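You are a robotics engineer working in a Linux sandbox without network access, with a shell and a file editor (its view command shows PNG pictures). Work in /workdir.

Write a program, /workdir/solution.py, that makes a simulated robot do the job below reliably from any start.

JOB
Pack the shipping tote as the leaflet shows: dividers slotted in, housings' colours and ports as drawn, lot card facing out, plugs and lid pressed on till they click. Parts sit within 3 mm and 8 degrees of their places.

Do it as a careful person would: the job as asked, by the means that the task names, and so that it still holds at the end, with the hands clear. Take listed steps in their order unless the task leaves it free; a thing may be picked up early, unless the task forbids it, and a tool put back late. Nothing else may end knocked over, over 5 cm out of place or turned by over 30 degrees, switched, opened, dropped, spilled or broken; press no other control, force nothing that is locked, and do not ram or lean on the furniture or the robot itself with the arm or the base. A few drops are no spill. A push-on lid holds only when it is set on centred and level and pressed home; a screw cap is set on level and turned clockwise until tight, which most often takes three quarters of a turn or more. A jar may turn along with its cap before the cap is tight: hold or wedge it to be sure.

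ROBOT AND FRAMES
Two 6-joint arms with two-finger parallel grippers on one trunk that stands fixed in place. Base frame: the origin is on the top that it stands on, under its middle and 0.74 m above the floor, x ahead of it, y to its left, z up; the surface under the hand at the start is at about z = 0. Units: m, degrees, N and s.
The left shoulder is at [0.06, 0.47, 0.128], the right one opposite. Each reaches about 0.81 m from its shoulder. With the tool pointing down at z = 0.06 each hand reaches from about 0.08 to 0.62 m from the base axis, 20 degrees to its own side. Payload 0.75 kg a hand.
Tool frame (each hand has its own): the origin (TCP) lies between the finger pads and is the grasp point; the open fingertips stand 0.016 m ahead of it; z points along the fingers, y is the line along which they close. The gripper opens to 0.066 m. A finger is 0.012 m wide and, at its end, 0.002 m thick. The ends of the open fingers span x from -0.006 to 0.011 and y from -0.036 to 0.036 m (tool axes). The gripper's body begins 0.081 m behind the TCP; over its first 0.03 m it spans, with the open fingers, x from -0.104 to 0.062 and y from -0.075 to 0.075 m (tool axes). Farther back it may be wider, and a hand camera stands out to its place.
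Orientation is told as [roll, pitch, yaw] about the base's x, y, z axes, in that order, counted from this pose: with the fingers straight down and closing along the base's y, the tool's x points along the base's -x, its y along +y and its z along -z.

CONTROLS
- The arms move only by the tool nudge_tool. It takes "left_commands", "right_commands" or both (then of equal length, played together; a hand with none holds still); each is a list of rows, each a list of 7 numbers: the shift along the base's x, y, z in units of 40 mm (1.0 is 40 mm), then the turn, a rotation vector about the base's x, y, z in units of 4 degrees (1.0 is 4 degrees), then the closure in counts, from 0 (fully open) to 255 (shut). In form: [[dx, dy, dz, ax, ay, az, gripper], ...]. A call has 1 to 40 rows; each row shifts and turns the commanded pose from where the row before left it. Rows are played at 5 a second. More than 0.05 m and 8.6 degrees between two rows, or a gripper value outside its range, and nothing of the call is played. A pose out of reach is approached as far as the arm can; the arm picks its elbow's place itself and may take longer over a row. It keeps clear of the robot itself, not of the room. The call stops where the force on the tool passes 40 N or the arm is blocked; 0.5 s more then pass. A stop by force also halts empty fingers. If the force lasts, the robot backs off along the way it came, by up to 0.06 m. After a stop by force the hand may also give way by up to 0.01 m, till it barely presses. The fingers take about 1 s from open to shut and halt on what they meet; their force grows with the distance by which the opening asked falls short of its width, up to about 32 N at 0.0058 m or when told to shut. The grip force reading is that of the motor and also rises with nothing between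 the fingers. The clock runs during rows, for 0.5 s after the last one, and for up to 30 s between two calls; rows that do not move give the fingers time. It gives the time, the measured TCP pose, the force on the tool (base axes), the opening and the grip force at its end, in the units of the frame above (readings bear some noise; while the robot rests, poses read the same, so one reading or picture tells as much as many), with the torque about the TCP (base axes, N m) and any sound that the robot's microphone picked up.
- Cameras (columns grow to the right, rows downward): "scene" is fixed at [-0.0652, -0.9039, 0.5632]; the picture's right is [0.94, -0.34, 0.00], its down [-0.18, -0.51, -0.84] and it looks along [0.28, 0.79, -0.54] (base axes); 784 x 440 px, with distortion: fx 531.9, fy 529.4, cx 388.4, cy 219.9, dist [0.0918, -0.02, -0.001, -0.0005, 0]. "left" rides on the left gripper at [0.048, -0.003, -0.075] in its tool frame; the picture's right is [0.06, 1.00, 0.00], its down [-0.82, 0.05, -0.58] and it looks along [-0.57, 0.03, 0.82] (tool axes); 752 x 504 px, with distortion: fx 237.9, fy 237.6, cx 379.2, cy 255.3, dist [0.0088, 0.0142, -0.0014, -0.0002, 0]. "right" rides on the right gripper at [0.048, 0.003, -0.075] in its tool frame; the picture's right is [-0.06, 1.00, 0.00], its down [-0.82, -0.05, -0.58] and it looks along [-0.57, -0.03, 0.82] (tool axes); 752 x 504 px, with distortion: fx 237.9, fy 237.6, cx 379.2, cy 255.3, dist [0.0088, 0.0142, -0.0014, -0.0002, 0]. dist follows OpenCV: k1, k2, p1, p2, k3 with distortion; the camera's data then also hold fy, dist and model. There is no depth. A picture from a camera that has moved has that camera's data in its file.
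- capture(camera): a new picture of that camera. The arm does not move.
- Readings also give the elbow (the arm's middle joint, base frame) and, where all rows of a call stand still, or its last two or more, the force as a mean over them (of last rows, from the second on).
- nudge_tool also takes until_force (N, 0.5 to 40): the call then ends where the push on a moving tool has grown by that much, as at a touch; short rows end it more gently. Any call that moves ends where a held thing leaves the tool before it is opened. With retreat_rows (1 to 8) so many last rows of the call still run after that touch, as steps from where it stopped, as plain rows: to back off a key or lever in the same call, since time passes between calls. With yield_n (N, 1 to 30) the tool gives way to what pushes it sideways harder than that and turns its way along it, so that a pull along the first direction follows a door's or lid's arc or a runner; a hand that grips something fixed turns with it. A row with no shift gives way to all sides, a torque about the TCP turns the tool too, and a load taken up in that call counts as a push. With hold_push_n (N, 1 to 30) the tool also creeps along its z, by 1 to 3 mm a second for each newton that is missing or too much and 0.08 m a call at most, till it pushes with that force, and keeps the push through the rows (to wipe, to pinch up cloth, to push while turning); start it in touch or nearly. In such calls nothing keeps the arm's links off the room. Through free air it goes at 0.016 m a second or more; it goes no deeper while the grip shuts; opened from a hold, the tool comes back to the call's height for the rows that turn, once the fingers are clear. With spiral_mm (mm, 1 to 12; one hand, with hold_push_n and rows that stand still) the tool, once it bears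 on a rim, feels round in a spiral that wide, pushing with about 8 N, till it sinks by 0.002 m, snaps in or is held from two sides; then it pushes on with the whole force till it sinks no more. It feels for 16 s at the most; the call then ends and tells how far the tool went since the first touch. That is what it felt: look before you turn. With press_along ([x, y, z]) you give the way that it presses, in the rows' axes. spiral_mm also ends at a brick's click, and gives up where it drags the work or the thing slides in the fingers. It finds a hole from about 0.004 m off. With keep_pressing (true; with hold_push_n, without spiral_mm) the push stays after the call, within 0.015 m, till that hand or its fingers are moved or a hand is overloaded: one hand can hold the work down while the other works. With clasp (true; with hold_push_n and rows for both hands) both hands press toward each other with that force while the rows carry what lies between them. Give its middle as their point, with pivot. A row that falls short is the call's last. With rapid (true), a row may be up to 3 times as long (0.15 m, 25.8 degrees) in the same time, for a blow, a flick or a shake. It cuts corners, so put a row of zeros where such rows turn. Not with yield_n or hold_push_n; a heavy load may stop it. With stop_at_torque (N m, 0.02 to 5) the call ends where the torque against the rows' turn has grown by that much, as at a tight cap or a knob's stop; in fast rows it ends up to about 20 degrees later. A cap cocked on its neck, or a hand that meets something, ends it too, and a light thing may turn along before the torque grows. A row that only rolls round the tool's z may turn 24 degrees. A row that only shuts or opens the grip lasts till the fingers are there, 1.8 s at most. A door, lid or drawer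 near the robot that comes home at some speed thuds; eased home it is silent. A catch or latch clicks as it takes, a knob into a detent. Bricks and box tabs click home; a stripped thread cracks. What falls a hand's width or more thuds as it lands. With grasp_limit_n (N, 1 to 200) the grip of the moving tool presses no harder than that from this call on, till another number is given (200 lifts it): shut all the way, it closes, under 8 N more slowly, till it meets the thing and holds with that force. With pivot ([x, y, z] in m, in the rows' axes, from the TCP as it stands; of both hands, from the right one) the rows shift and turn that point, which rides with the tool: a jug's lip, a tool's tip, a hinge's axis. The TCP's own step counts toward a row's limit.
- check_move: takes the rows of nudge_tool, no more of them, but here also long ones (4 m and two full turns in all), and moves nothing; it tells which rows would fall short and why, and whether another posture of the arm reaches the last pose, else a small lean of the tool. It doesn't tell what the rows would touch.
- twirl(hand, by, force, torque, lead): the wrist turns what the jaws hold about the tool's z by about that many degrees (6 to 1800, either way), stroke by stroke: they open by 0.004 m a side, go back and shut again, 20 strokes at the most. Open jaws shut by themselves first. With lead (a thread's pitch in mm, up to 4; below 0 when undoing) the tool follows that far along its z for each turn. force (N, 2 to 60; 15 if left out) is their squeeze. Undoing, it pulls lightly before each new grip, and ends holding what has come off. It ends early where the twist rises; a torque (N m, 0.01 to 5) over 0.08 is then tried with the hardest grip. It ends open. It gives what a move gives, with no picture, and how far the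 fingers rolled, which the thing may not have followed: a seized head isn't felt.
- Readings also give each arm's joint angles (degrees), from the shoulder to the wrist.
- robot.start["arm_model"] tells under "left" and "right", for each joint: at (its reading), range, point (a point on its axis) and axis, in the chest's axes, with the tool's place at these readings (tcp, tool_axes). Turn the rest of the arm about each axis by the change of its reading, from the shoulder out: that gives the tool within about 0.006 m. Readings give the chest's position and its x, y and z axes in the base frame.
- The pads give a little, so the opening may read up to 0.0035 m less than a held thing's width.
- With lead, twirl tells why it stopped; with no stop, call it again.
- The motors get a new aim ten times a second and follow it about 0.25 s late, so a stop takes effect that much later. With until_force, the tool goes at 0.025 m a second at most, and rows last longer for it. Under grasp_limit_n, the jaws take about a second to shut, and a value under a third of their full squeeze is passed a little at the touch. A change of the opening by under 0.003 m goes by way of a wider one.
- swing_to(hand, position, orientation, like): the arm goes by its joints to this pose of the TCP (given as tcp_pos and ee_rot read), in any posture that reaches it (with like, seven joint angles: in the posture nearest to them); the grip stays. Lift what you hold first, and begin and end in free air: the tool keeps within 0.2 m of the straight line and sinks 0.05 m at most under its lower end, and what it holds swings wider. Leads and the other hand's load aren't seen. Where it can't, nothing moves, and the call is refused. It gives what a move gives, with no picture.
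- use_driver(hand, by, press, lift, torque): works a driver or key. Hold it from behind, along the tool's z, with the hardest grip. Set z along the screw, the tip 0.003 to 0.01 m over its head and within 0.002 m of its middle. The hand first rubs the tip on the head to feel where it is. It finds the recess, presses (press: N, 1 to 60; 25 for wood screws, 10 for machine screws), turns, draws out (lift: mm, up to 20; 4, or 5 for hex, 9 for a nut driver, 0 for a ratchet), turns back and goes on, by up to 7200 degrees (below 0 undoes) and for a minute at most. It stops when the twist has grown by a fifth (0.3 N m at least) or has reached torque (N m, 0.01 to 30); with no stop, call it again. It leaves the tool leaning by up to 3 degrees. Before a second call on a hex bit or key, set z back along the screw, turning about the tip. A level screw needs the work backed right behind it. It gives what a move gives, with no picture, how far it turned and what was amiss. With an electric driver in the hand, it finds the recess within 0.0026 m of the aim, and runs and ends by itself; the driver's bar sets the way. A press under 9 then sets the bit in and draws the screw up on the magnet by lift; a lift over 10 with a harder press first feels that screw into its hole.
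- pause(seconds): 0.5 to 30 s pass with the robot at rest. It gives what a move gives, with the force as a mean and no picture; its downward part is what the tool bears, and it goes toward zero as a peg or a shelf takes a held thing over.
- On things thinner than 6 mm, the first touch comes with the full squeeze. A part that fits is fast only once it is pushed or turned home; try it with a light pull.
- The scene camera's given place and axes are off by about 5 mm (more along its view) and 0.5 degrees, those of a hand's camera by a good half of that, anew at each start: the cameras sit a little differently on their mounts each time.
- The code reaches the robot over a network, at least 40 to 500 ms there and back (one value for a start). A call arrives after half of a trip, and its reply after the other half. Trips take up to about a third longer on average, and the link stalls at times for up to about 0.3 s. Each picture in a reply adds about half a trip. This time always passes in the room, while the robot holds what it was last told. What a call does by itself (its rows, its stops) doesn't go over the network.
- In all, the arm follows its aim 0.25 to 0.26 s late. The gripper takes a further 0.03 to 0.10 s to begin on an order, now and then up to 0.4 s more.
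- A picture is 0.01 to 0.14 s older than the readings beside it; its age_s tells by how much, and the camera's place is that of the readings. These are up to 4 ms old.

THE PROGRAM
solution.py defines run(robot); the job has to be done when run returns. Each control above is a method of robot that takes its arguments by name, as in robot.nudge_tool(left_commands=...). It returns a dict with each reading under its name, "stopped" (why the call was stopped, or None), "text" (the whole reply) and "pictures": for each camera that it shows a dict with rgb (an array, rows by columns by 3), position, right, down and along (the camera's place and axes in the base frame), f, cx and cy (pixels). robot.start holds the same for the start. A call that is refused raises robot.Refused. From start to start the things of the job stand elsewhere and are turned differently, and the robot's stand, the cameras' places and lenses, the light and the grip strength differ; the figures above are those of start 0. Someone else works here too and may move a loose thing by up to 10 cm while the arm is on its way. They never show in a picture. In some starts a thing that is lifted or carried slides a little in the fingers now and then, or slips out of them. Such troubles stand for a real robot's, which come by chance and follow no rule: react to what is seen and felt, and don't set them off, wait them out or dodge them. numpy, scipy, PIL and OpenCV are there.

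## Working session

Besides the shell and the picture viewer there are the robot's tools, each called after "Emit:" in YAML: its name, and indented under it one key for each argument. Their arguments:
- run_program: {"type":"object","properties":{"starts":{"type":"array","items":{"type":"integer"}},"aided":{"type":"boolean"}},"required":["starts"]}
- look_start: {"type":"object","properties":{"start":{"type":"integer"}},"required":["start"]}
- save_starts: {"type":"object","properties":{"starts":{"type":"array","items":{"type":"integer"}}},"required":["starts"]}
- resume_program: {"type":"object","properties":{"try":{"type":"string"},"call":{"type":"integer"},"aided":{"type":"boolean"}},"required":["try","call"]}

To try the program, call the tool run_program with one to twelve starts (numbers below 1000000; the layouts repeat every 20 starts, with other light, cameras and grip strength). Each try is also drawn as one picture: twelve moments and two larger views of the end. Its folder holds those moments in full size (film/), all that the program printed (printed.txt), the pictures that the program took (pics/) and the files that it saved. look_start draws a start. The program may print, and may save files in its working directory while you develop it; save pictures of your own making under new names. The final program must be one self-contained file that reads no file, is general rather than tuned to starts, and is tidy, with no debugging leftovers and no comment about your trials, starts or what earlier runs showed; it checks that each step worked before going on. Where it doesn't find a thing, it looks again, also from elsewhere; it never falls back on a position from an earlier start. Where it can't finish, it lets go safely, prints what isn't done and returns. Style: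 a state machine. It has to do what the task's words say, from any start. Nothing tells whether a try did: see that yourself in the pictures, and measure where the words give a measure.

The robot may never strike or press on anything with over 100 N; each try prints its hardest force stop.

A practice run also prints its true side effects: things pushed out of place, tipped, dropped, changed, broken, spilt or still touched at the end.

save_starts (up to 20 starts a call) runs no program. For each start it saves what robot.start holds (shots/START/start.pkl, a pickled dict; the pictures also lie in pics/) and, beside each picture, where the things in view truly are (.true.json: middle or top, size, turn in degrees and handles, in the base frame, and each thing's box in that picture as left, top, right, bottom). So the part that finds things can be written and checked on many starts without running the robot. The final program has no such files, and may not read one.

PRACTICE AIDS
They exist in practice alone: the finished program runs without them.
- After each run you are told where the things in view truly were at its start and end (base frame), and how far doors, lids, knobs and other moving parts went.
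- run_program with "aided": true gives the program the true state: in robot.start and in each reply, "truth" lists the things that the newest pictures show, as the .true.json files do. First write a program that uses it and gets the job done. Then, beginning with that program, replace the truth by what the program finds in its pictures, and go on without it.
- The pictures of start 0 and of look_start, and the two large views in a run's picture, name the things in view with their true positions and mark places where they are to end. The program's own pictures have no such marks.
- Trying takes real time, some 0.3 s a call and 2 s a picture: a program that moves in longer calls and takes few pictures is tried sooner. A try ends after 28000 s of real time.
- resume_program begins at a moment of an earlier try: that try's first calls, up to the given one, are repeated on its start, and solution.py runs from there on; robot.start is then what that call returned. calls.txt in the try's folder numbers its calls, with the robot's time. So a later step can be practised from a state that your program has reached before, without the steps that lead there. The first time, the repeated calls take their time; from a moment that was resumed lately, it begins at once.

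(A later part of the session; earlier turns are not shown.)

View /workdir/v/m1.png

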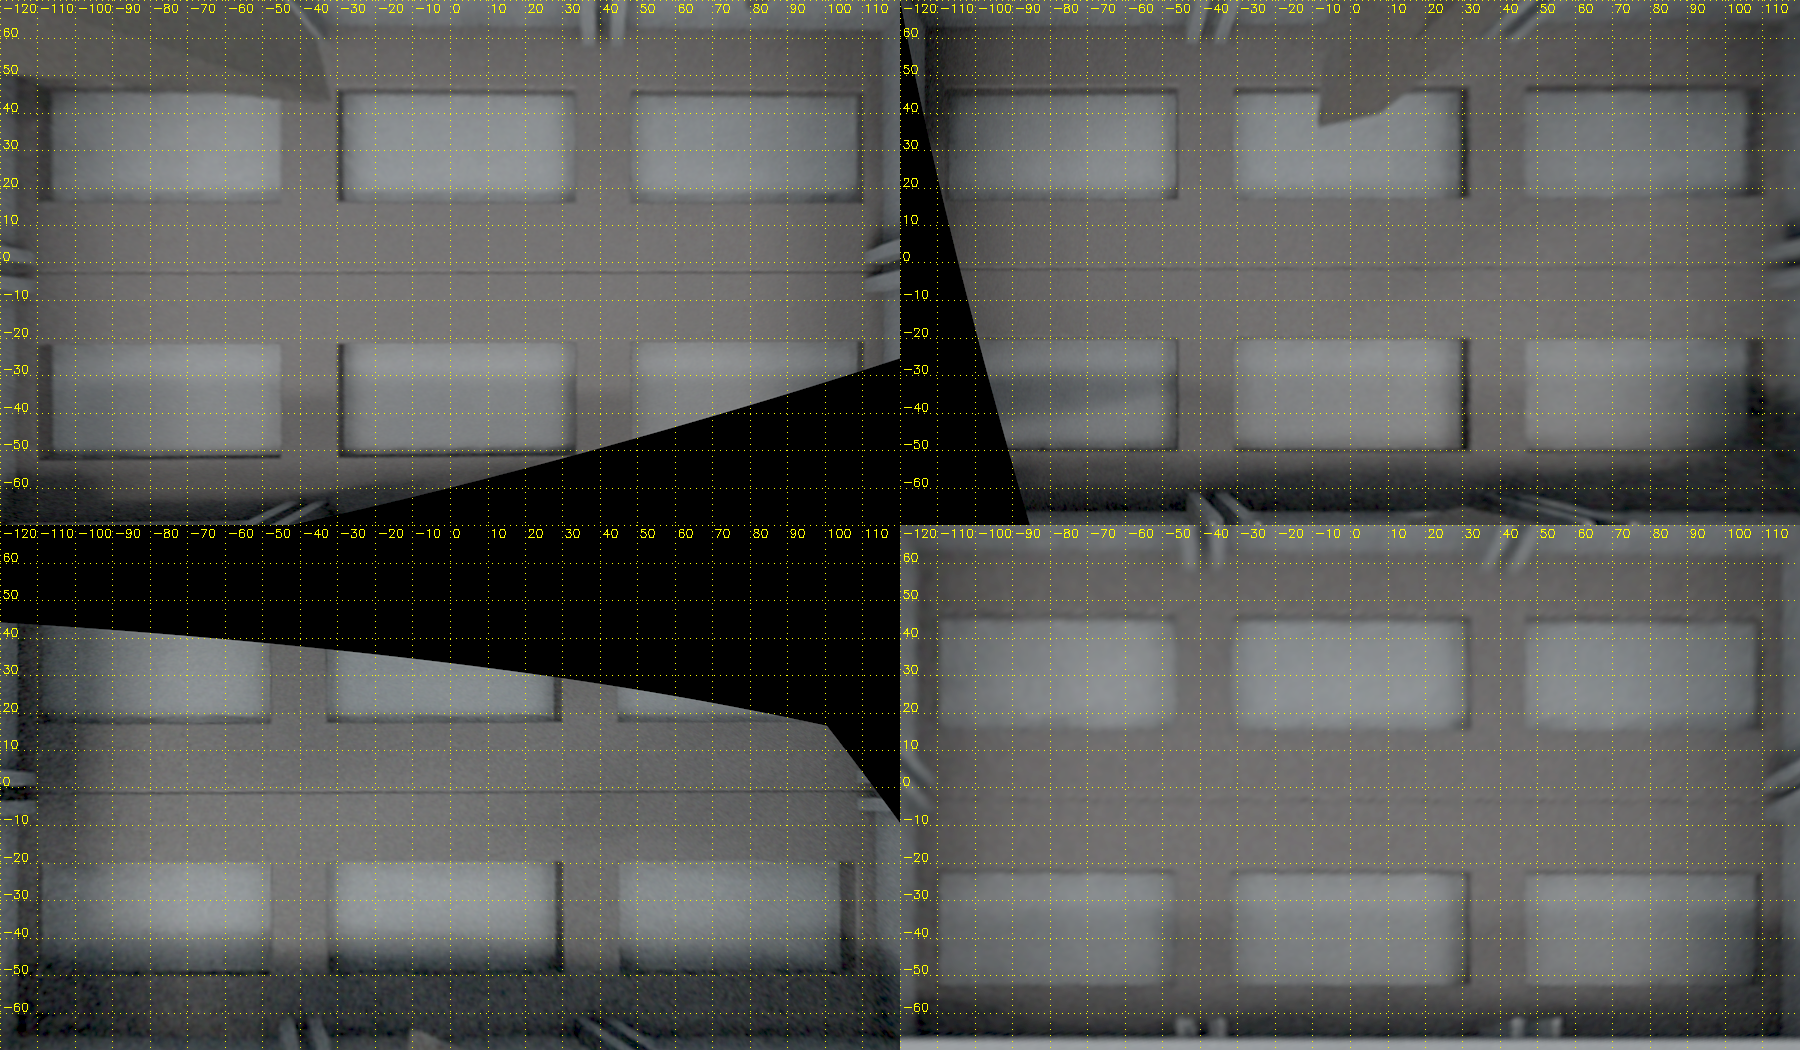

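```bash
cd /workdir/dev && sed -i 's/^g0=np.array(.*/g0=np.array([.068,.004,.078,.034,.031,.015,.007,.037,.086,.02,.0316,.075,.0815])/' tote1.py && python3 tote1.py >/dev/null && python3 tote2.py | tail -6; rm ../v/m1.png; python3 - <<'E'
from tote1 import *
A,g=pickle.load(open('A2.pkl','rb'))
ims=[]
for s,i in [(6,25),(6,18)]:
    c=min([c for c in A if c['s']==s],key=lambda c:abs(c['i']-i));M=inv(c['H']@c['mt']);print(inv(M)[:3,3]*1e3,c['q'])
    ims.append(grid(gam(ortho(c,M,(-.125,.08,.05),(1,0,0),(0,-1,0),900,600,.25/900),.7),-.125,.08,1,-1,.25/900))
mont(ims,2,'../v/m1.png')
E
```

```text
3 [66.52  3.75 78.18 34.15 31.05 14.86  7.47 37.09 88.1  19.82 31.61 75.02 81.68]
2.5 [66.51  3.76 78.16 34.12 31.1  14.87  7.68 37.06 88.07 19.88 31.59 75.04 81.69]
2.5 [66.5   3.77 78.15 34.11 31.14 14.88  7.81 37.05 88.05 19.91 31.61 75.04 81.71]
['W', 'wall', 'px', 'py', 'pa', 'pb', 'fz', 'yx', 'yy', 'yz', 'sx', 'sy0', 'sy1']
[(0, 13862, 0.03, 0.16), (1, 2424, -0.02, 0.14), (2, 1300, 0.12, 0.23), (3, 6250, -0.07, 0.51), (4, 7617, -0.02, 0.37), (5, 832, -0.01, 0.15), (6, 489, -0.02, 0.63)]
[0.13 0.32 0.48 0.57 0.93]
[-68.11 -33.78 156.58] 0.5573770491803278
[-34.62 -78.22 285.26] 0.587037037037037
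```

View /workdir/v/m1.png

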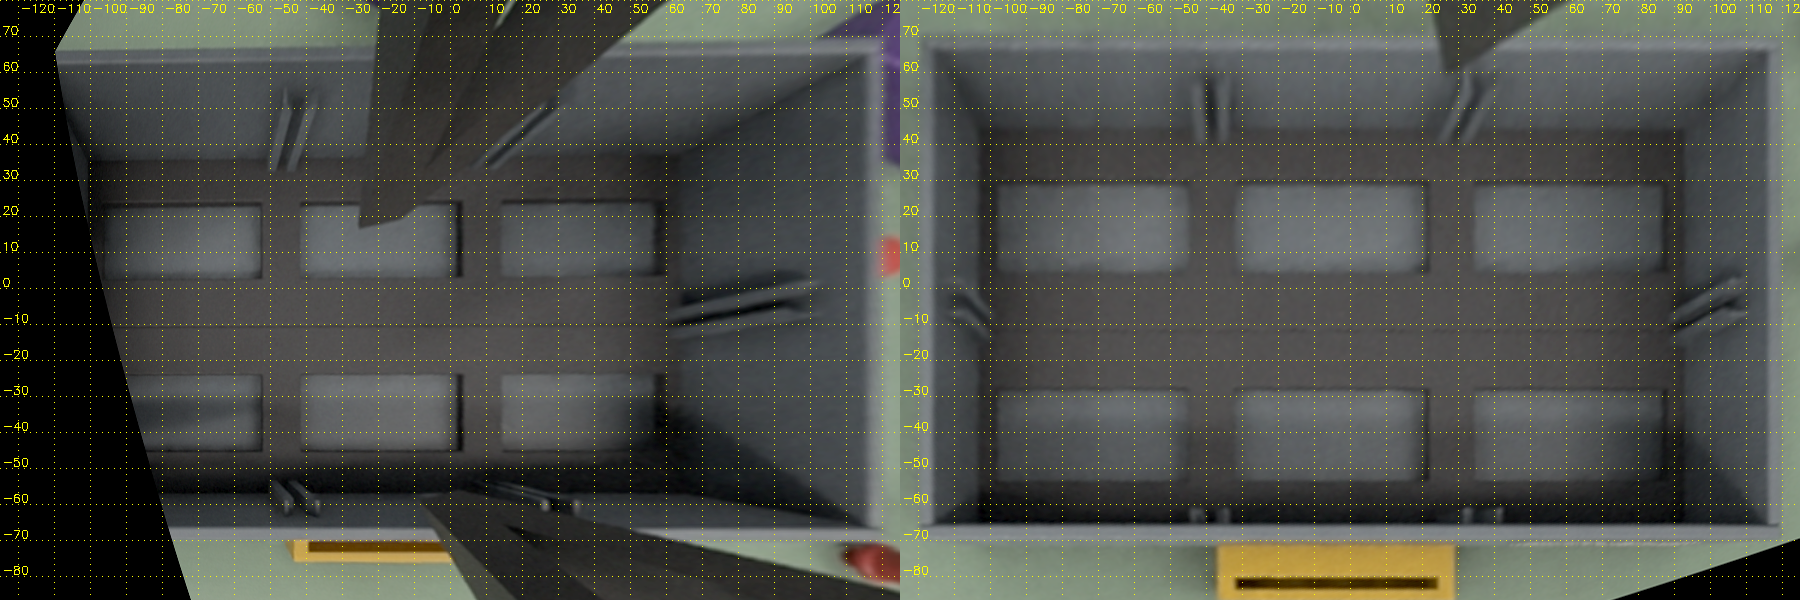

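```bash
cd /workdir/dev && sed -i 's/cv\[I==5\]=\[.6,.1,-.4\]/cv[I==5]=[.6,.1,-.4];cv[I<=1]=[0,1.2,-1.1]/' tote1.py && python3 tote1.py >/dev/null && python3 tote2.py | tail -5; python3 - <<'E'
from tote1 import *
A,g=pickle.load(open('A2.pkl','rb'))
for s in [0,1,6,8,13,17]:
  c=[c for c in A if c['s']==s][8];M=inv(c['H']@c['mt']);c['f']=c['rgb'].astype(np.float32)
  eye,idx,uv,n,I,tot=observe(c,M,g,2,[0]);P=model(g,eye)[0][idx]
  ss,pr=profile(c['f'],proj(c['pic'],ap(M,P)),n,4,step=1);m=np.median(pr,0);print(s,' | '.join(' '.join('%d'%v for v in m[:,k]) for k in range(3)))
E
```

```text
2.5 [68.    3.71 76.21 33.2  30.26 14.48  8.42 36.03 85.58 20.15 30.85 78.3  82.14]
2.5 [67.99  3.71 76.16 33.18 30.32 14.49  8.52 36.03 85.57 20.14 30.86 78.29 82.12]
['W', 'wall', 'px', 'py', 'pa', 'pb', 'fz', 'yx', 'yy', 'yz', 'sx', 'sy0', 'sy1']
[(0, 13859, -0.02, 0.23), (1, 2261, 0.07, 0.22), (2, 2124, 0.13, 0.18), (3, 17103, 0.03, 0.18), (4, 8987, 0.02, 0.23), (5, 907, 0.01, 0.12), (6, 1013, 0.03, 0.13)]
[0.31 0.57 0.86 0.91 0.99]
0 78 85 80 76 93 109 107 107 107 | 80 88 82 80 103 122 122 122 121 | 78 87 80 74 81 90 88 87 88
1 72 72 72 68 75 87 93 89 89 | 78 76 77 74 83 99 103 104 104 | 83 82 82 76 78 88 88 87 88
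6 99 92 87 85 92 99 102 103 105 | 104 98 93 94 104 115 120 121 124 | 107 102 96 93 95 99 99 99 101
8 98 97 97 95 105 116 115 115 114 | 101 100 99 99 111 122 131 130 130 | 100 98 97 92 98 103 101 101 100
13 71 98 113 110 115 136 138 137 137 | 71 98 113 113 122 148 152 152 152 | 71 96 111 107 108 124 123 121 121
17 84 85 83 81 80 87 87 87 87 | 92 92 91 91 93 103 106 106 107 | 96 96 95 91 87 90 87 87 88
```

```bash
cd /workdir/dev && sed -i 's/^g0=np.array(.*/g0=np.array([.068,.004,.076,.033,.0305,.0145,.0088,.036,.086,.02,.0309,.0782,.082])/' tote1.py && python3 tote1.py >/dev/null && python3 tote2.py | tail -4; python3 - <<'E'
from tote1 import *
A,g=pickle.load(open('A2.pkl','rb'))
np.set_printoptions(precision=1)
for c in A:
    if c['s']==6 and c['q']>.7:
        Ht=c['W']@c['H'];q=qread(c['h'],c['r']);R=rz(q[0])
        print(c['h'][0],c['i'],np.degrees(q).round().astype(int),'dp',R.T@(Ht-c['tool'])[:3,3]*1e3,'dr',R.T@Rot.from_matrix(Ht[:3,:3]@c['tool'][:3,:3].T).as_rotvec(degrees=True),'sd',np.sqrt(np.diag(c['cov']))[:3].max().round(4))
E
```

```text
2.5 [67.97  3.71 76.07 33.15 30.41 14.52  8.68 36.04 85.55 20.14 30.86 78.26 82.1 ]
['W', 'wall', 'px', 'py', 'pa', 'pb', 'fz', 'yx', 'yy', 'yz', 'sx', 'sy0', 'sy1']
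[(0, 13893, -0.01, 0.22), (1, 2336, 0.08, 0.21), (2, 2225, 0.14, 0.18), (3, 17317, 0.04, 0.18), (4, 8924, 0.01, 0.21), (5, 932, 0.01, 0.1), (6, 1032, 0.02, 0.13)]
[0.3  0.61 0.87 0.91 0.99]
l 4 [-27   2  86 -10 110 -29] dp [ 3.9 -1.2 -1.7] dr [ 1.  -2.   0.7] sd 0.0008
l 10 [-57 -18 110   0  89 -57] dp [ 4.6 -2.6  1.7] dr [ 0.8 -2.3  0.3] sd 0.0012
l 13 [-13  -8 114  -1  76  77] dp [3.4 0.6 0.4] dr [ 0.7 -2.1  0.1] sd 0.001
l 16 [-52 -26 141  -1  65  24] dp [ 3.  -2.3  1.4] dr [ 0.7 -2.1  0.1] sd 0.0007
l 18 [-62  16  74   0  90 -62] dp [ 5.4 -5.7  1.1] dr [ 1.  -2.3  0.3] sd 0.0006
l 20 [ -63   29   75    1   76 -123] dp [ 4.9 -5.8  0.7] dr [ 0.9 -2.3  0.2] sd 0.0003
l 22 [-62  38  60   0  82 -62] dp [ 3.8 -7.8  0.5] dr [ 0.8 -2.4  0.3] sd 0.0003
l 23 [-60  27  81  -1  74 -15] dp [ 5.4 -5.7  0.6] dr [ 0.8 -2.3  0.1] sd 0.0001
l 24 [-65  44  50  -1  87 -19] dp [ 5.7 -6.8  0.5] dr [ 0.8 -2.3  0.4] sd 0.0003
l 25 [-64  27  81  -1  74  27] dp [ 5.6 -6.5  0.2] dr [ 0.9 -2.   0.2] sd 0.0002
l 26 [-67  44  49  -1  88  23] dp [ 6.1 -7.3  0.2] dr [ 0.8 -2.   0.3] sd 0.0004
l 27 [-66  23  87  -1  73  70] dp [ 5.5 -6.5  0.2] dr [ 0.8 -1.8  0.1] sd 0.0002
l 28 [-70  39  58  -1  85  65] dp [ 5.7 -7.6  0.1] dr [ 0.9 -1.9  0.3] sd 0.0003
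l 30 [-70  32  70   0  80 110] dp [ 5.3 -7.1  0. ] dr [ 0.9 -1.9  0.1] sd 0.0002
l 31 [-63  30  66   7  98 -62] dp [ 5.5 -5.1 -0.6] dr [ 1.  -2.4 -0.1] sd 0.0004
l 32 [-56  12  93  -9  63 -53] dp [ 4.6 -4.6  1.9] dr [ 0.6 -2.   0.3] sd 0.0003
l 33 [-55  25  73 -12  91 -54] dp [ 4.5 -4.8 -1.3] dr [ 1.  -2.   0.7] sd 0.0003
l 34 [-66  16  88  14  71 -69] dp [ 6.  -7.2  2.3] dr [ 0.8 -2.5 -0.5] sd 0.0003
r 35 [65 28 56  0 97 65] dp [-3.1 -6.7 -1.6] dr [-1.5  2.4 -2.2] sd 0.0005
r 38 [61 33 71  0 78 61] dp [-3.6 -6.7 -1.4] dr [-1.7  2.6 -1.7] sd 0.0003
r 39 [63 36 64  0 81 18] dp [-3.8 -6.6 -1.6] dr [-1.7  2.5 -1.9] sd 0.0003
r 40 [ 66  36  64   1  81 -24] dp [-3.8 -6.5 -2.1] dr [-1.5  2.6 -1.6] sd 0.0002
r 41 [ 68  33  71   1  78 -66] dp [-4.3 -6.2 -2. ] dr [-1.7  2.6 -1.6] sd 0.0002
r 43 [  72   46   47    0   90 -108] dp [-5.4 -5.9 -2.2] dr [-1.9  2.5 -2. ] sd 0.0003
r 44 [60 22 80  8 66 58] dp [-3.5 -6.2 -4.1] dr [-1.   2.5 -1.3] sd 0.0004
r 45 [ 66  44  41  -7 109  64] dp [-1.3 -4.1  1.8] dr [-2.5  3.1 -2.1] sd 0.0008
r 46 [58 38 53 12 98 60] dp [-3.6 -6.7 -2.1] dr [-1.7  2.8 -1.4] sd 0.0003
r 47 [ 69  27  72 -15  77  71] dp [-3.6 -7.1 -1. ] dr [-1.5  1.9 -2.2] sd 0.0004
r 48 [ 64  -9 102  -1  87  64] dp [-3.7 -6.5  0.1] dr [-1.6  2.3 -1.9] sd 0.0011
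r 58 [ 39 -13 139   1  54 -21] dp [-4.7 -6.9  0.7] dr [-1.3  2.4 -1.1] sd 0.0013
```

```bash
cd /workdir/dev && cat > kfit.py <<'E'
from tote1 import *
A,g=pickle.load(open('A2.pkl','rb'))
def qof(h,r): 
    q=ik(h,pread(h,r));return q
def tp(h,q,x):
    M=fk(h,q);r1=np.sin(q[1]+BEND);r2=np.sin(q[1]+q[2]);z=(rz(q[0]).T@M[:3,2])
    J=jac(h,q);tq=J[2]   # lever of a load at the tool
    dq=x[:6].copy();dq[1]+=x[6]*(r1*.6+r2*.4-.7);dq[2]+=x[7]*(r2-1+z[0]*.4);dq[3]+=-x[8]*tq[3]*5;dq[4]+=-x[9]*tq[4]*5
    N=fk(h,q+dq);A_=rz(q[0])
    N[:3,3]+=x[22]*(A_@ry(q[1]+BEND))[:,2]+x[23]*(A_@ry(q[1]+q[2]))[:,2]
    B=T(np.eye(3),SH[h]);return B@ex(x[16:22])@inv(B)@N@ex(x[10:16])
d=np.radians(1)
for name,sig in [('off+mount',[3*d]*6+[0]*4+[.001]*3+[.3*d]*3+[0]*8),('+sag',[3*d]*6+[2*d]*4+[.001]*3+[.3*d]*3+[0]*8),('+base,len',[3*d]*6+[2*d]*4+[.001]*3+[.3*d]*3+[.002]*3+[.3*d]*3+[.002]*2)]:
  sig=np.array(sig);fr=sig>0;print(name)
  for s in [1,6,8,13,17]:
    B=[c for c in A if c['s']==s and c['q']>.75]
    for c in B: c['qq']=qof(c['h'],c['r']);c['L']=np.linalg.cholesky(inv(c['cov']*1+np.diag([1e-4]*3+[.001]*3)**2)).T
    nf=fr.sum()
    def un(v):
        X={}
        for k,h in enumerate(SH): X[h]=np.zeros(24);X[h][fr]=v[3+k*nf:3+(k+1)*nf]*sig[fr]
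        return ex(np.array([v[0]*3e-4,v[1]*3e-4,0,0,0,v[2]*.3*d])),X
    def raw(v):
        dW,X=un(v);return np.array([lg(inv(c['W']@dW@c['H'])@tp(c['h'],c['qq'],X[c['h']])) for c in B])
    f=lambda v:np.r_[np.concatenate([c['L']@e for c,e in zip(B,raw(v))]),v]
    o=least_squares(f,np.zeros(3+2*nf),max_nfev=4);e=raw(o.x);near=np.array([c['H'][2,3]<.11 for c in B])
    print(s,'chi',(o.fun**2).mean().round(2),'rms near',np.sqrt((e[near]**2).mean(0))*[1e3,1e3,1e3,57.3,57.3,57.3],'far',np.sqrt((e[~near]**2).mean(0))*[1e3,1e3,1e3,57.3,57.3,57.3])
    if name!='off+mount':
      for h,x in un(o.x)[1].items(): print('   ',h[0],x[:6]/d,x[6:10]/d,x[10:13]*1e3,x[13:16]/d,*((x[16:19]*1e3,x[19:22]/d,x[22:]*1e3) if nf>16 else ()))
E
time python3 kfit.py
```

```text
off+mount
1 chi 3.13 rms near [0.88 0.51 0.35 0.29 0.22 0.13] far [1.07 1.76 0.68 0.61 0.24 0.11]
6 chi 2.37 rms near [0.96 0.48 0.4  0.17 0.1  0.08] far [0.84 0.92 0.93 0.34 0.14 0.07]
8 chi 2.98 rms near [0.52 0.54 0.66 0.32 0.22 0.05] far [1.45 0.83 1.14 0.18 0.13 0.08]
13 chi 3.34 rms near [0.87 1.17 0.56 0.72 0.42 0.35] far [1.34 1.29 0.84 0.53 0.4  0.16]
17 chi 4.34 rms near [0.76 1.28 0.73 0.41 0.37 0.25] far [1.62 1.87 1.11 0.37 0.4  0.18]
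+sag
1 chi 2.34 rms near [0.79 0.48 0.28 0.29 0.19 0.13] far [1.11 1.66 0.81 0.55 0.22 0.11]
    l [ 1.01  0.21  0.14 -0.59  1.84 -1.  ] [-0.43 -0.92 -0.56  0.15] [-0.22  0.04 -1.91] [ 0.19 -0.07 -0.01]
    r [ 0.59  0.26 -0.59 -0.74 -0.09  2.09] [-0.41 -0.7  -0.03  0.51] [-0.53  0.36  0.04] [-0.04  0.14  0.02]
6 chi 1.85 rms near [0.96 0.41 0.39 0.15 0.11 0.08] far [0.89 0.89 0.83 0.34 0.14 0.07]
    l [-1.16 -0.2   0.26  0.94 -2.2  -1.18] [ 0.32 -0.02  0.3  -0.04] [-0.48  0.21 -0.24] [ 0.26 -0.03 -0.01]
    r [-0.25  0.76 -0.61 -1.48  2.29  2.02] [-0.36  0.16 -0.31 -0.16] [-0.46 -0.01 -0.99] [-0.11  0.05  0.02]
8 chi 1.71 rms near [0.5  0.37 0.55 0.21 0.18 0.06] far [1.52 0.88 0.96 0.14 0.13 0.07]
    l [ 1.93 -0.82  0.89 -5.59 -0.58 -2.  ] [ 0.77 -0.04  0.12  0.  ] [-0.42  0.08  0.28] [ 0.19 -0.04 -0.02]
    r [ 1.03  0.54 -0.5  -3.42  0.75 -0.29] [ 0.1   0.53 -0.22 -0.53] [-0.77  0.06 -0.41] [-0.02  0.21 -0.  ]
13 chi 2.19 rms near [0.62 1.12 0.34 0.69 0.36 0.35] far [1.34 1.24 0.95 0.49 0.46 0.15]
    l [-1.57  0.43 -0.95  3.54 -0.53 -1.67] [-0.71 -1.4  -0.23  0.29] [-0.37  0.17 -0.08] [ 0.16  0.03 -0.02]
    r [-0.25  0.6  -0.84 -0.29  1.34  0.52] [-0.37 -0.12 -0.27  0.  ] [-0.4   0.16 -0.77] [-0.1  -0.    0.01]
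17 chi 3.15 rms near [0.57 1.18 0.57 0.35 0.37 0.24] far [1.48 1.36 0.75 0.25 0.38 0.17]
    l [-2.17 -0.1   0.69  3.89 -2.95 -2.96] [ 0.33 -0.41 -0.22 -0.03] [-0.37  0.18 -0.64] [ 0.13  0.01 -0.03]
    r [-0.28 -1.08  1.12  2.85 -2.25 -4.02] [ 0.96 -0.62  0.19  1.53] [ 0.5   0.38 -0.29] [-0.31 -0.39 -0.04]
+base,len
1 chi 1.83 rms near [0.81 0.5  0.29 0.29 0.19 0.13] far [0.72 1.36 0.61 0.55 0.23 0.09]
    l [ 0.63  0.29  0.25 -0.64  1.78 -1.06] [-0.41 -0.86 -0.37  0.2 ] [-0.27  0.11 -1.23] [ 0.19 -0.03 -0.01] [3.39 0.89 0.95] [-0.05 -0.18  0.01] [-0.07  0.22]
    r [ 0.56  0.16 -0.43 -0.88 -0.18  2.29] [-0.06  0.12 -0.08 -0.07] [-0.33  0.24  0.15] [-0.05  0.12  0.02] [-0.92 -2.4   0.88] [0.   0.23 0.01] [1.26 1.81]
6 chi 1.19 rms near [0.77 0.38 0.24 0.1  0.08 0.08] far [0.44 0.73 0.63 0.3  0.1  0.06]
    l [-1.04  0.3   0.04  0.92 -2.24 -1.13] [ 0.08  0.12  0.06 -0.14] [-0.44  0.08 -0.46] [ 0.21 -0.01 -0.01] [-2.11  3.19  0.12] [-0.21 -0.17 -0.01] [0.67 0.97]
    r [-0.1   0.53 -0.23 -1.29  2.16  2.09] [-0.21 -0.09 -0.09 -0.12] [-0.45 -0.03 -0.06] [-0.11  0.02  0.02] [1.34 0.9  1.09] [-0.17 -0.26  0.  ] [0.53 0.71]
8 chi 0.54 rms near [0.24 0.32 0.22 0.16 0.14 0.06] far [0.63 0.45 0.81 0.1  0.13 0.07]
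    l [ 1.82  0.23  0.15 -5.58 -0.57 -1.92] [-0.02  0.22 -0.23 -0.15] [-0.37 -0.13  0.06] [ 0.13  0.01 -0.02] [-1.68  5.35  0.27] [-0.35 -0.27  0.02] [0.86 0.65]
    r [ 1.09  0.25 -0.03 -3.3   0.77 -0.07] [ 0.45 -0.18 -0.12 -0.26] [-0.53  0.02  0.23] [-0.04  0.12 -0.  ] [0.99 1.35 0.43] [-0.   -0.16  0.01] [0.19 1.28]
13 chi 1.34 rms near [0.6  1.14 0.48 0.69 0.23 0.36] far [0.92 1.14 0.96 0.49 0.31 0.13]
    l [-1.25 -0.02 -0.78  3.7  -0.51 -1.61] [-0.29 -1.01 -0.1   0.22] [-0.34  0.08  0.43] [ 0.13 -0.01 -0.02] [-2.65 -2.38  0.48] [ 0.07  0.57 -0.01] [-0.19 -0.05]
    r [-0.2   0.83 -0.85 -0.33  1.26  0.4 ] [-0.41  0.09 -0.18 -0.02] [-0.4   0.22  0.1 ] [-0.08 -0.01  0.  ] [-0.99 -1.37  1.51] [ 0.08 -0.02 -0.  ] [0.88 0.42]
17 chi 1.37 rms near [0.44 0.69 0.36 0.34 0.34 0.18] far [0.85 0.56 0.57 0.2  0.26 0.1 ]
    l [-1.53 -0.09  0.47  3.85 -2.93 -2.73] [ 0.17 -0.35 -0.14  0.07] [-0.41  0.11 -0.2 ] [ 0.18  0.03 -0.03] [-5.91 -1.43  0.4 ] [ 0.25 -0.22 -0.02] [-0.2   0.21]
    r [-0.52 -0.79  0.62  2.96 -2.09 -4.41] [ 0.58 -0.44 -0.91 -0.37] [ 1.09 -0.27  0.33] [-0.01 -0.19 -0.04] [-3.09  0.13 -1.69] [ 0.15  0.19 -0.01] [ 2.01 -1.12]
real	0m28.823s
user	0m30.469s
sys	0m0.088s
```

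```bash
cd /workdir/dev && python3 - <<'E'
from tote1 import *
A,g=pickle.load(open('A2.pkl','rb'))
for s,h,b in [(13,'left',[-2.65,-2.38,.5]),(17,'left',[-5.9,-1.4,.4])]:
  for c in A:
    if c['s']==s and c['h']==h and c['q']>.75 and c['i']>17:
        Ht=c['W']@c['H'];q=ik(h,c['tool']);Ht[:3,3]-=np.array(b)*1e-3
        print(c['i'],np.degrees(q).round().astype(int),np.degrees(ik(h,Ht)-q))
E
```

```text
18 [-63  20  67   0  92 -62] [-0.78  0.43 -0.95  2.95 -0.42 -1.82]
20 [ -63   33   68    1   80 -123] [-1.28  0.01 -0.25  3.62 -0.86 -2.19]
22 [-63  43  50   0  87 -63] [-0.36 -2.65  4.38  1.62 -4.62 -0.15]
25 [-64  30  75  -1  77  26] [-1.14 -0.33  0.35  3.16 -1.33 -2.41]
27 [-66  26  81  -1  76  69] [-1.18  0.6  -1.2   3.11 -0.09 -1.94]
28 [-70  44  48  -1  89  65] [-1.03  0.68 -1.61  3.03  0.02 -1.92]
30 [-70  36  62   0  84 110] [-1.12  0.18 -0.65  3.2  -0.61 -2.07]
31 [-64  34  59   7 101 -62] [-0.91  3.06 -5.1   3.04  2.93 -1.24]
32 [-57  16  88  -9  65 -54] [-1.05  0.39 -0.74  3.11 -0.55 -1.9 ]
33 [-55  28  67 -12  93 -55] [-1.    0.32 -0.6   3.09 -0.62 -1.93]
34 [-66  19  82  14  73 -69] [-0.94  0.18 -0.61  3.05 -0.74 -1.73]
18 [-58  10  82   0  88 -58] [-1.64  0.28  0.04  3.96 -2.61 -3.22]
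20 [ -60   23   84    1   73 -120] [-1.66 -0.09  0.69  4.29 -3.14 -3.35]
21 [-53  18  94   0  69 -53] [-2.11  0.1   0.15  4.78 -2.52 -3.72]
22 [-59  30  72   0  77 -59] [-1.62 -0.64  1.56  4.15 -3.91 -3.27]
23 [-56  21  89  -1  71 -11] [-1.4   0.11  0.24  3.66 -2.67 -2.98]
24 [-62  35  64  -1  81 -17] [-1.58  0.12  0.35  4.13 -2.93 -3.26]
25 [-60  21  89  -1  72  30] [-1.61  0.02  0.47  4.04 -2.83 -3.41]
27 [-63  17  95  -1  71  73] [-1.82  0.23  0.2   4.2  -2.66 -3.52]
28 [-67  31  71  -1  79  68] [-1.62  0.39 -0.09  4.08 -2.45 -3.13]
29 [-63  12 102   0  69 117] [-1.02 -0.16  0.86  2.75 -3.27 -2.63]
30 [-68  25  80   0  76 112] [-1.64  0.13  0.4   4.08 -2.85 -3.27]
31 [-60  23  76   7  94 -60] [-2.13  0.08  0.36  4.65 -2.75 -3.66]
32 [-52   7  99 -10  63 -48] [-1.75 -0.22  0.72  4.16 -3.29 -3.32]
33 [-51  19  81 -11  89 -50] [-1.63 -0.04  0.51  4.04 -3.03 -3.27]
34 [-62  10  96  14  68 -67] [-1.87  0.23  0.08  4.34 -2.43 -3.55]
```

```bash
cd /workdir && cat > solution.py <<'E'
import sys; sys.path.insert(0,'/workdir/dev')
from kin import *
def run(robot):
    g=Rig(robot);h='left';rng=np.random.default_rng(0);out=[]
    g.go('right',[0.3,-0.42,0.25],[0,0,0])
    p0=np.array([0.28,0.04,0.12])
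    g.go(h,p0,[0,0,0]); g.hold(h,3)
    band=np.radians([.3,1.0,.5,.45,.5,.3])
    def rec(tag): out.append((tag,g.cmd[h],pread(h,g.r),g.r))
    for tag,amp,n,rep in [('none',0,1,1),('a1.5n8',1.5,8,1),('a2.5n12',2.5,12,1),('a1.5n8r2',1.5,8,2),('a4n20',4,20,1),('a1.5n16r2',1.5,16,2)]:
        for i in range(14):
            q=ik(h,T(DOWN,p0+rng.normal(size=3)*.003))
            Ms=[fk(h,q+band*amp*(1-k/n)*(-1)**k) for k in range(n) for _ in range(rep)]+[fk(h,q)]
            g.path(h,Ms);rec(tag)
    for tag,dz,n,m in [('d1',.001,1,20),('d3',.003,1,10),('d3n3',.003,3,10),('d8n2',.008,2,4),('d8n8',.008,8,4)]:
        for rep in range(2):
            g.go(h,p0+[0,0,.04],[0,0,0]);p=p0+[0,0,.015];g.go(h,p,[0,0,0]);rec(tag)
            for k in range(m):
                g.path(h,[T(DOWN,p-[0,0,dz*(i+1)/n]) for i in range(n)]);p=p-[0,0,dz];rec(tag)
    import pickle;pickle.dump(out,open('out.pkl','wb'))
E
```

```text
(no output)
```

Emit:
run_program:
  starts: [0,1]
  aided: true

```text
start 0: the program ran to its end; ended at 537 s after 217 calls; force stops 0; side effects: none; picture: runs/006_start0/film.png
truly, at the start (base frame, m): shipping tote middle [0.234, 0.033, 0.025], turned -97.0 degrees; long divider middle [0.235, 0.339, 0.021], turned -86.0 degrees; short divider middle [0.201, 0.336, 0.021], turned -86.0 degrees; short divider middle [0.167, 0.334, 0.021], turned -86.0 degrees; lot card middle [0.133, 0.331, 0.025], turned -86.0 degrees; valve housing middle [0.399, 0.082, 0.011], turned 151.0 degrees; valve housing middle [0.183, -0.396, 0.011], turned -156.0 degrees; valve housing middle [0.362, -0.169, 0.011], turned -44.0 degrees; valve housing middle [0.218, -0.501, 0.011], turned 100.0 degrees; valve housing middle [0.386, -0.016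, 0.011], turned -40.0 degrees; valve housing middle [0.241, -0.197, 0.011], turned -161.0 degrees; port plug middle [0.09, -0.103, 0.011], turned -152.0 degrees; port plug middle [0.297, -0.277, 0.011], turned -121.0 degrees; port plug middle [0.401, -0.343, 0.011], turned 80.0 degrees; port plug middle [0.42, -0.124, 0.011], turned 31.0 degrees; port plug middle [0.42, -0.451, 0.011], turned 146.0 degrees
truly, at the end (base frame, m): shipping tote middle [0.234, 0.033, 0.025], turned -97.0 degrees; long divider middle [0.235, 0.339, 0.021], turned -86.0 degrees; short divider middle [0.201, 0.336, 0.021], turned -86.0 degrees; short divider middle [0.167, 0.334, 0.021], turned -86.0 degrees; lot card middle [0.133, 0.331, 0.025], turned -86.0 degrees; valve housing middle [0.399, 0.082, 0.011], turned 151.0 degrees; valve housing middle [0.183, -0.396, 0.011], turned -156.0 degrees; valve housing middle [0.362, -0.169, 0.011], turned -44.0 degrees; valve housing middle [0.218, -0.501, 0.011], turned 100.0 degrees; valve housing middle [0.386, -0.016, 0.011], turned -40.0 degrees; valve housing middle [0.241, -0.197, 0.011], turned -161.0 degrees; port plug middle [0.09, -0.103, 0.011], turned -152.0 degrees; port plug middle [0.297, -0.277, 0.011], turned -121.0 degrees; port plug middle [0.401, -0.343, 0.011], turned 80.0 degrees; port plug middle [0.42, -0.124, 0.011], turned 31.0 degrees; port plug middle [0.42, -0.451, 0.011], turned 146.0 degrees

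start 1: the program ran to its end; ended at 566 s after 217 calls; force stops 0; side effects: none; picture: runs/006_start1/film.png
truly, at the start (base frame, m): shipping tote middle [0.285, 0.075, 0.025], turned 120.0 degrees; long divider middle [0.239, 0.353, 0.021], turned -58.0 degrees; short divider middle [0.21, 0.335, 0.021], turned -58.0 degrees; short divider middle [0.181, 0.317, 0.021], turned -58.0 degrees; lot card middle [0.152, 0.3, 0.025], turned -58.0 degrees; valve housing middle [0.147, -0.336, 0.011], turned -109.0 degrees; valve housing middle [0.258, -0.46, 0.011], turned -168.0 degrees; valve housing middle [0.332, -0.288, 0.011], turned -168.0 degrees; valve housing middle [0.54, -0.326, 0.011], turned 138.0 degrees; valve housing middle [0.079, -0.143, 0.011], turned 71.0 degrees; valve housing middle [0.1, -0.055, 0.011], turned 137.0 degrees; port plug middle [0.31, -0.181, 0.011], turned 31.0 degrees; port plug middle [0.243, -0.103, 0.011], turned 13.0 degrees; port plug middle [0.417, -0.152, 0.011], turned 85.0 degrees; port plug middle [0.294, -0.131, 0.011], turned -138.0 degrees; port plug middle [0.142, -0.252, 0.011], turned 169.0 degrees
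truly, at the end (base frame, m): shipping tote middle [0.285, 0.075, 0.025], turned 120.0 degrees; long divider middle [0.239, 0.353, 0.021], turned -58.0 degrees; short divider middle [0.21, 0.335, 0.021], turned -58.0 degrees; short divider middle [0.181, 0.317, 0.021], turned -58.0 degrees; lot card middle [0.152, 0.3, 0.025], turned -58.0 degrees; valve housing middle [0.147, -0.336, 0.011], turned -109.0 degrees; valve housing middle [0.258, -0.46, 0.011], turned -168.0 degrees; valve housing middle [0.332, -0.288, 0.011], turned -168.0 degrees; valve housing middle [0.54, -0.326, 0.011], turned 138.0 degrees; valve housing middle [0.079, -0.143, 0.011], turned 71.0 degrees; valve housing middle [0.1, -0.055, 0.011], turned 137.0 degrees; port plug middle [0.31, -0.181, 0.011], turned 31.0 degrees; port plug middle [0.243, -0.103, 0.011], turned 13.0 degrees; port plug middle [0.417, -0.152, 0.011], turned 85.0 degrees; port plug middle [0.294, -0.131, 0.011], turned -138.0 degrees; port plug middle [0.142, -0.252, 0.011], turned 169.0 degrees
```

```bash
cd /workdir/dev && cat > a2.py <<'E'
from data import *
for s in [0,1]:
    O=pickle.load(open(f'../runs/006_start{s}/out.pkl','rb'))
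    for tag in dict.fromkeys(o[0] for o in O):
        B=[o for o in O if o[0]==tag]
        eq=np.degrees([ik('left',o[2])-ik('left',o[1]) for o in B]);R=rz(ik('left',B[0][1])[0])
        ep=np.array([R.T@(o[2]-o[1])[:3,3]*1e3 for o in B])
        if tag[0]!='d': print(tag,'q mean',eq.mean(0),'sd',eq.std(0),'p',ep.mean(0),ep.std(0))
        else:
            n=len(B)//2
            with np.printoptions(precision=1):
                print(tag,'rad',ep[:n,0],ep[n:,0] if n<15 else '');print('   tan',ep[:n,1],'z',ep[:n,2])
E
python3 a2.py
```

```text
none q mean [-0.04  0.04  0.71 -0.04 -0.24 -0.17] sd [0.13 0.42 0.37 0.03 0.18 0.15] p [-2.3  -0.47 -4.03] [1.04 1.08 2.79]
a1.5n8 q mean [-0.09 -0.35  1.03  0.01 -0.47 -0.13] sd [0.07 0.22 0.22 0.07 0.15 0.12] p [-2.8  -0.68 -2.32] [0.7  0.62 1.83]
a2.5n12 q mean [-0.13 -0.35  0.78  0.06 -0.24 -0.21] sd [0.11 0.17 0.24 0.1  0.16 0.11] p [-2.52 -0.87 -1.08] [0.88 0.99 1.1 ]
a1.5n8r2 q mean [-0.15 -0.36  0.8   0.02 -0.33 -0.27] sd [0.08 0.17 0.22 0.07 0.15 0.13] p [-2.31 -1.21 -1.1 ] [0.77 0.74 1.44]
a4n20 q mean [-0.1  -0.37  0.83  0.03 -0.43 -0.21] sd [0.1  0.17 0.23 0.06 0.18 0.18] p [-2.09 -0.71 -1.16] [0.68 0.9  1.24]
a1.5n16r2 q mean [-0.03 -0.23  0.79  0.14 -0.21 -0.16] sd [0.05 0.13 0.27 0.05 0.27 0.17] p [-2.72  0.26 -2.12] [0.63 0.41 1.46]
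d1 rad [-0.2 -0.1 -0.6 -0.9 -0.6 -0.5 -0.9 -0.4 -0.6 -0.4 -0.4 -0.6 -0.2 -0.8 -1.  -0.8 -0.5 -0.5 -0.9 -1.1 -1.6] 
   tan [-1.3 -1.1 -1.2 -1.1 -1.  -0.9 -0.8 -0.7 -0.6 -0.6 -0.6 -0.5 -0.4 -0.6 -0.5 -0.5 -0.4 -0.5 -0.6 -0.3 -0.4] z [4.4 3.5 3.1 2.1 3.  3.6 3.  3.8 3.6 4.4 5.1 4.7 5.2 5.1 4.5 5.2 6.  5.3 5.3 4.9 4.8]
d3 rad [-0.4 -0.5  0.1 -0.4 -0.9 -1.6 -0.7 -0.4 -1.6 -1.3 -0.9] [ 0.2 -0.2 -0.7 -0.9 -2.2 -2.  -1.6 -1.8 -1.7 -0.5 -0.8]
   tan [0.6 0.5 0.6 0.3 0.5 0.2 0.4 0.4 0.2 0.2 0.1] z [1.8 1.9 3.2 3.6 3.6 3.  5.4 7.  5.6 7.2 7.6]
d3n3 rad [ 1.1  0.5 -0.2 -0.7 -0.4 -0.5 -1.1 -0.4 -0.9 -0.4 -0.4] [ 0.5 -0.3 -1.1 -1.7 -0.7 -1.1 -1.  -1.3 -2.  -1.1 -1.1]
   tan [-0.   0.1  0.2  0.   0.1  0.1  0.1 -0.   0.   0.   0.1] z [2.  1.3 1.5 1.4 2.7 3.1 2.9 5.  4.8 7.3 7.4]
d8n2 rad [-0.8 -0.4 -0.9 -1.7 -1.2] [-1.6 -1.1 -0.4 -0.8 -0.9]
   tan [0.4 0.9 0.6 0.4 0.4] z [0.4 1.8 3.  3.9 6.6]
d8n8 rad [-0.2 -0.9 -1.2 -0.4 -1.4] [-0.7 -0.8 -0.9 -1.3 -1.2]
   tan [ 0.2  0.2 -0.1 -0.2  0.1] z [0.  0.2 1.6 6.5 5.8]
none q mean [-0.04 -0.23  0.56  0.19 -0.22  0.12] sd [0.13 0.39 0.45 0.02 0.22 0.17] p [-1.62  0.28 -0.94] [1.36 1.07 1.96]
a1.5n8 q mean [-0.19 -0.02  0.92  0.27 -0.42 -0.24] sd [0.08 0.2  0.28 0.07 0.21 0.1 ] p [-2.57 -0.65 -4.52] [0.83 0.64 2.13]
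a2.5n12 q mean [-0.27 -0.21  0.96  0.27 -0.47 -0.4 ] sd [0.07 0.19 0.3  0.08 0.21 0.08] p [-2.53 -1.31 -3.17] [0.94 0.62 1.23]
a1.5n8r2 q mean [-0.27 -0.31  0.87  0.28 -0.35 -0.49] sd [0.11 0.31 0.35 0.07 0.19 0.11] p [-2.57 -1.35 -1.94] [1.1  0.97 2.07]
a4n20 q mean [-0.25 -0.23  1.02  0.32 -0.56 -0.41] sd [0.13 0.23 0.28 0.07 0.19 0.13] p [-2.47 -0.95 -3.33] [0.85 1.18 1.74]
a1.5n16r2 q mean [-0.16  0.01  0.83  0.39 -0.26 -0.31] sd [0.1  0.15 0.24 0.05 0.18 0.12] p [-2.77  0.04 -4.34] [0.69 0.77 1.83]
d1 rad [-0.4 -0.2 -0.7 -0.9 -1.3 -1.1 -1.6 -1.4 -0.6 -1.  -1.2 -1.3 -1.4 -1.3 -1.2 -1.2 -0.7 -1.1 -0.5 -1.2 -1.3] 
   tan [-0.4 -0.2 -0.2 -0.3 -0.3 -0.3 -0.2 -0.2 -0.4 -0.2 -0.2 -0.3 -0.4 -0.  -0.2 -0.2 -0.3 -0.2 -0.2 -0.1 -0.3] z [-1.3 -1.4 -1.5 -1.4 -1.8 -1.4 -1.  -0.1  0.8  0.3 -0.2 -0.4  0.4  0.9  1.2  2.   2.   2.1  2.9  2.9  2.6]
d3 rad [-1.8 -1.2 -1.4 -2.1 -1.7 -2.  -2.4 -2.  -1.7 -0.7 -1.6] [ 1.1  0.5 -0.1  0.1  0.  -0.3 -0.7 -1.  -1.3 -1.1 -0.8]
   tan [ 0.   0.1 -0.2 -0.1  0.1 -0.1 -0.  -0.1 -0.   0.   0. ] z [-2.9 -1.4 -1.2 -1.1  0.2  0.4  0.9  2.7  4.3  6.2  5.1]
d3n3 rad [-1.9 -1.3 -1.4 -1.1 -1.7 -1.9 -1.7 -1.1 -0.9 -1.  -1.1] [ 0.8 -0.4  0.2 -1.  -1.5 -1.2 -1.6 -1.3 -1.3 -1.8 -1.4]
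   tan [-0.3 -0.2 -0.1 -0.3  0.1 -0.2 -0.  -0.1 -0.1 -0.2 -0.2] z [-4.3 -2.  -1.1  0.1 -0.2 -1.   1.3  3.3  5.   4.6  2.4]
d8n2 rad [-3.1 -2.3 -1.7 -1.6 -1.3] [ 0.2 -0.8 -0.3 -1.1 -1.2]
   tan [-0.1 -0.3 -0.2 -0.3 -0.3] z [-6.5 -2.6  0.2  2.9  4.9]
d8n8 rad [-0.9 -1.8 -0.6 -1.2 -1. ] [-0.5 -1.  -0.2 -1.3 -0.7]
   tan [-0.1 -0.3 -0.  -0.1  0.1] z [-1.5 -0.3  2.9  3.8  4.7]
```

```bash
cd /workdir/dev && rm ../v/m1.png; python3 - <<'E'
from data import *
ims=[]
for s in range(20):
    d=pickle.load(open(f'../shots/{s}/start.pkl','rb'))
    for h in SH: ims.append((s,h,d['pictures'][h]['rgb']))
H=np.zeros((2,700,900));Cc=np.zeros((2,700,900,3));tabs=[]
for s in [0,1,6,8,13,17]:
    ims+=[(s,c['h'],c['rgb']) for c in caps(f'005_start{s}')[9::3]]
for s,h,im in ims:
    f=cv2.GaussianBlur(im.astype(np.float32),(0,0),1)[:260]+4
    a=np.log(f[...,0]/f[...,1]);b=np.log(f[...,2]/f[...,1])
    t=(a<-.04)&(a>-.35)&(b<-.1)&(b>-.45)&(f[...,1]>60);a0,b0=np.median(a[t]),np.median(b[t]);tabs.append((a0,b0,np.median(f[...,1][t]),a[t].std(),b[t].std()))
    gr=cv2.morphologyEx(f.sum(2),cv2.MORPH_GRADIENT,np.ones((3,3)))
    m=(f.max(2)>50)&(gr<30)
    for k,(aa,bb) in enumerate([(a,b),(a-a0-.15,b-b0-.22)]):
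        u=((aa[m]+1)*900/2.8).astype(int).clip(0,899);v=((1.1-bb[m])*700/3).astype(int).clip(0,699)
        np.add.at(H[k],(v,u),1);np.add.at(Cc[k],(v,u),f[m][:,::-1])
tabs=np.array(tabs);print(np.percentile(tabs,[0,10,50,90,100],axis=0))
out=[]
for k in range(2):
    al=np.clip(np.log1p(H[k])/3,0,1)[...,None];o=(Cc[k]/np.maximum(H[k],1)[...,None]*1.3*al+255*(1-al)).clip(0,255).astype(np.uint8)
    for x in np.arange(-1,1.8,.2): o[::5,int((x+1)*900/2.8)]=0;cv2.putText(o,'%.1f'%x,(int((x+1)*900/2.8),12),0,.4,0)
    for y in np.arange(-1.8,1.1,.2): o[int((1.1-y)*700/3),::5]=0;cv2.putText(o,'%.1f'%y,(0,int((1.1-y)*700/3)),0,.4,0)
    out.append(o)
mont(out,2,'../v/m1.png')
E
```

```text
[[ -0.19  -0.27 102.91   0.01   0.01]
 [ -0.18  -0.25 120.78   0.01   0.01]
 [ -0.13  -0.2  136.94   0.01   0.01]
 [ -0.1   -0.17 150.98   0.03   0.03]
 [ -0.08  -0.13 165.79   0.05   0.05]]
```

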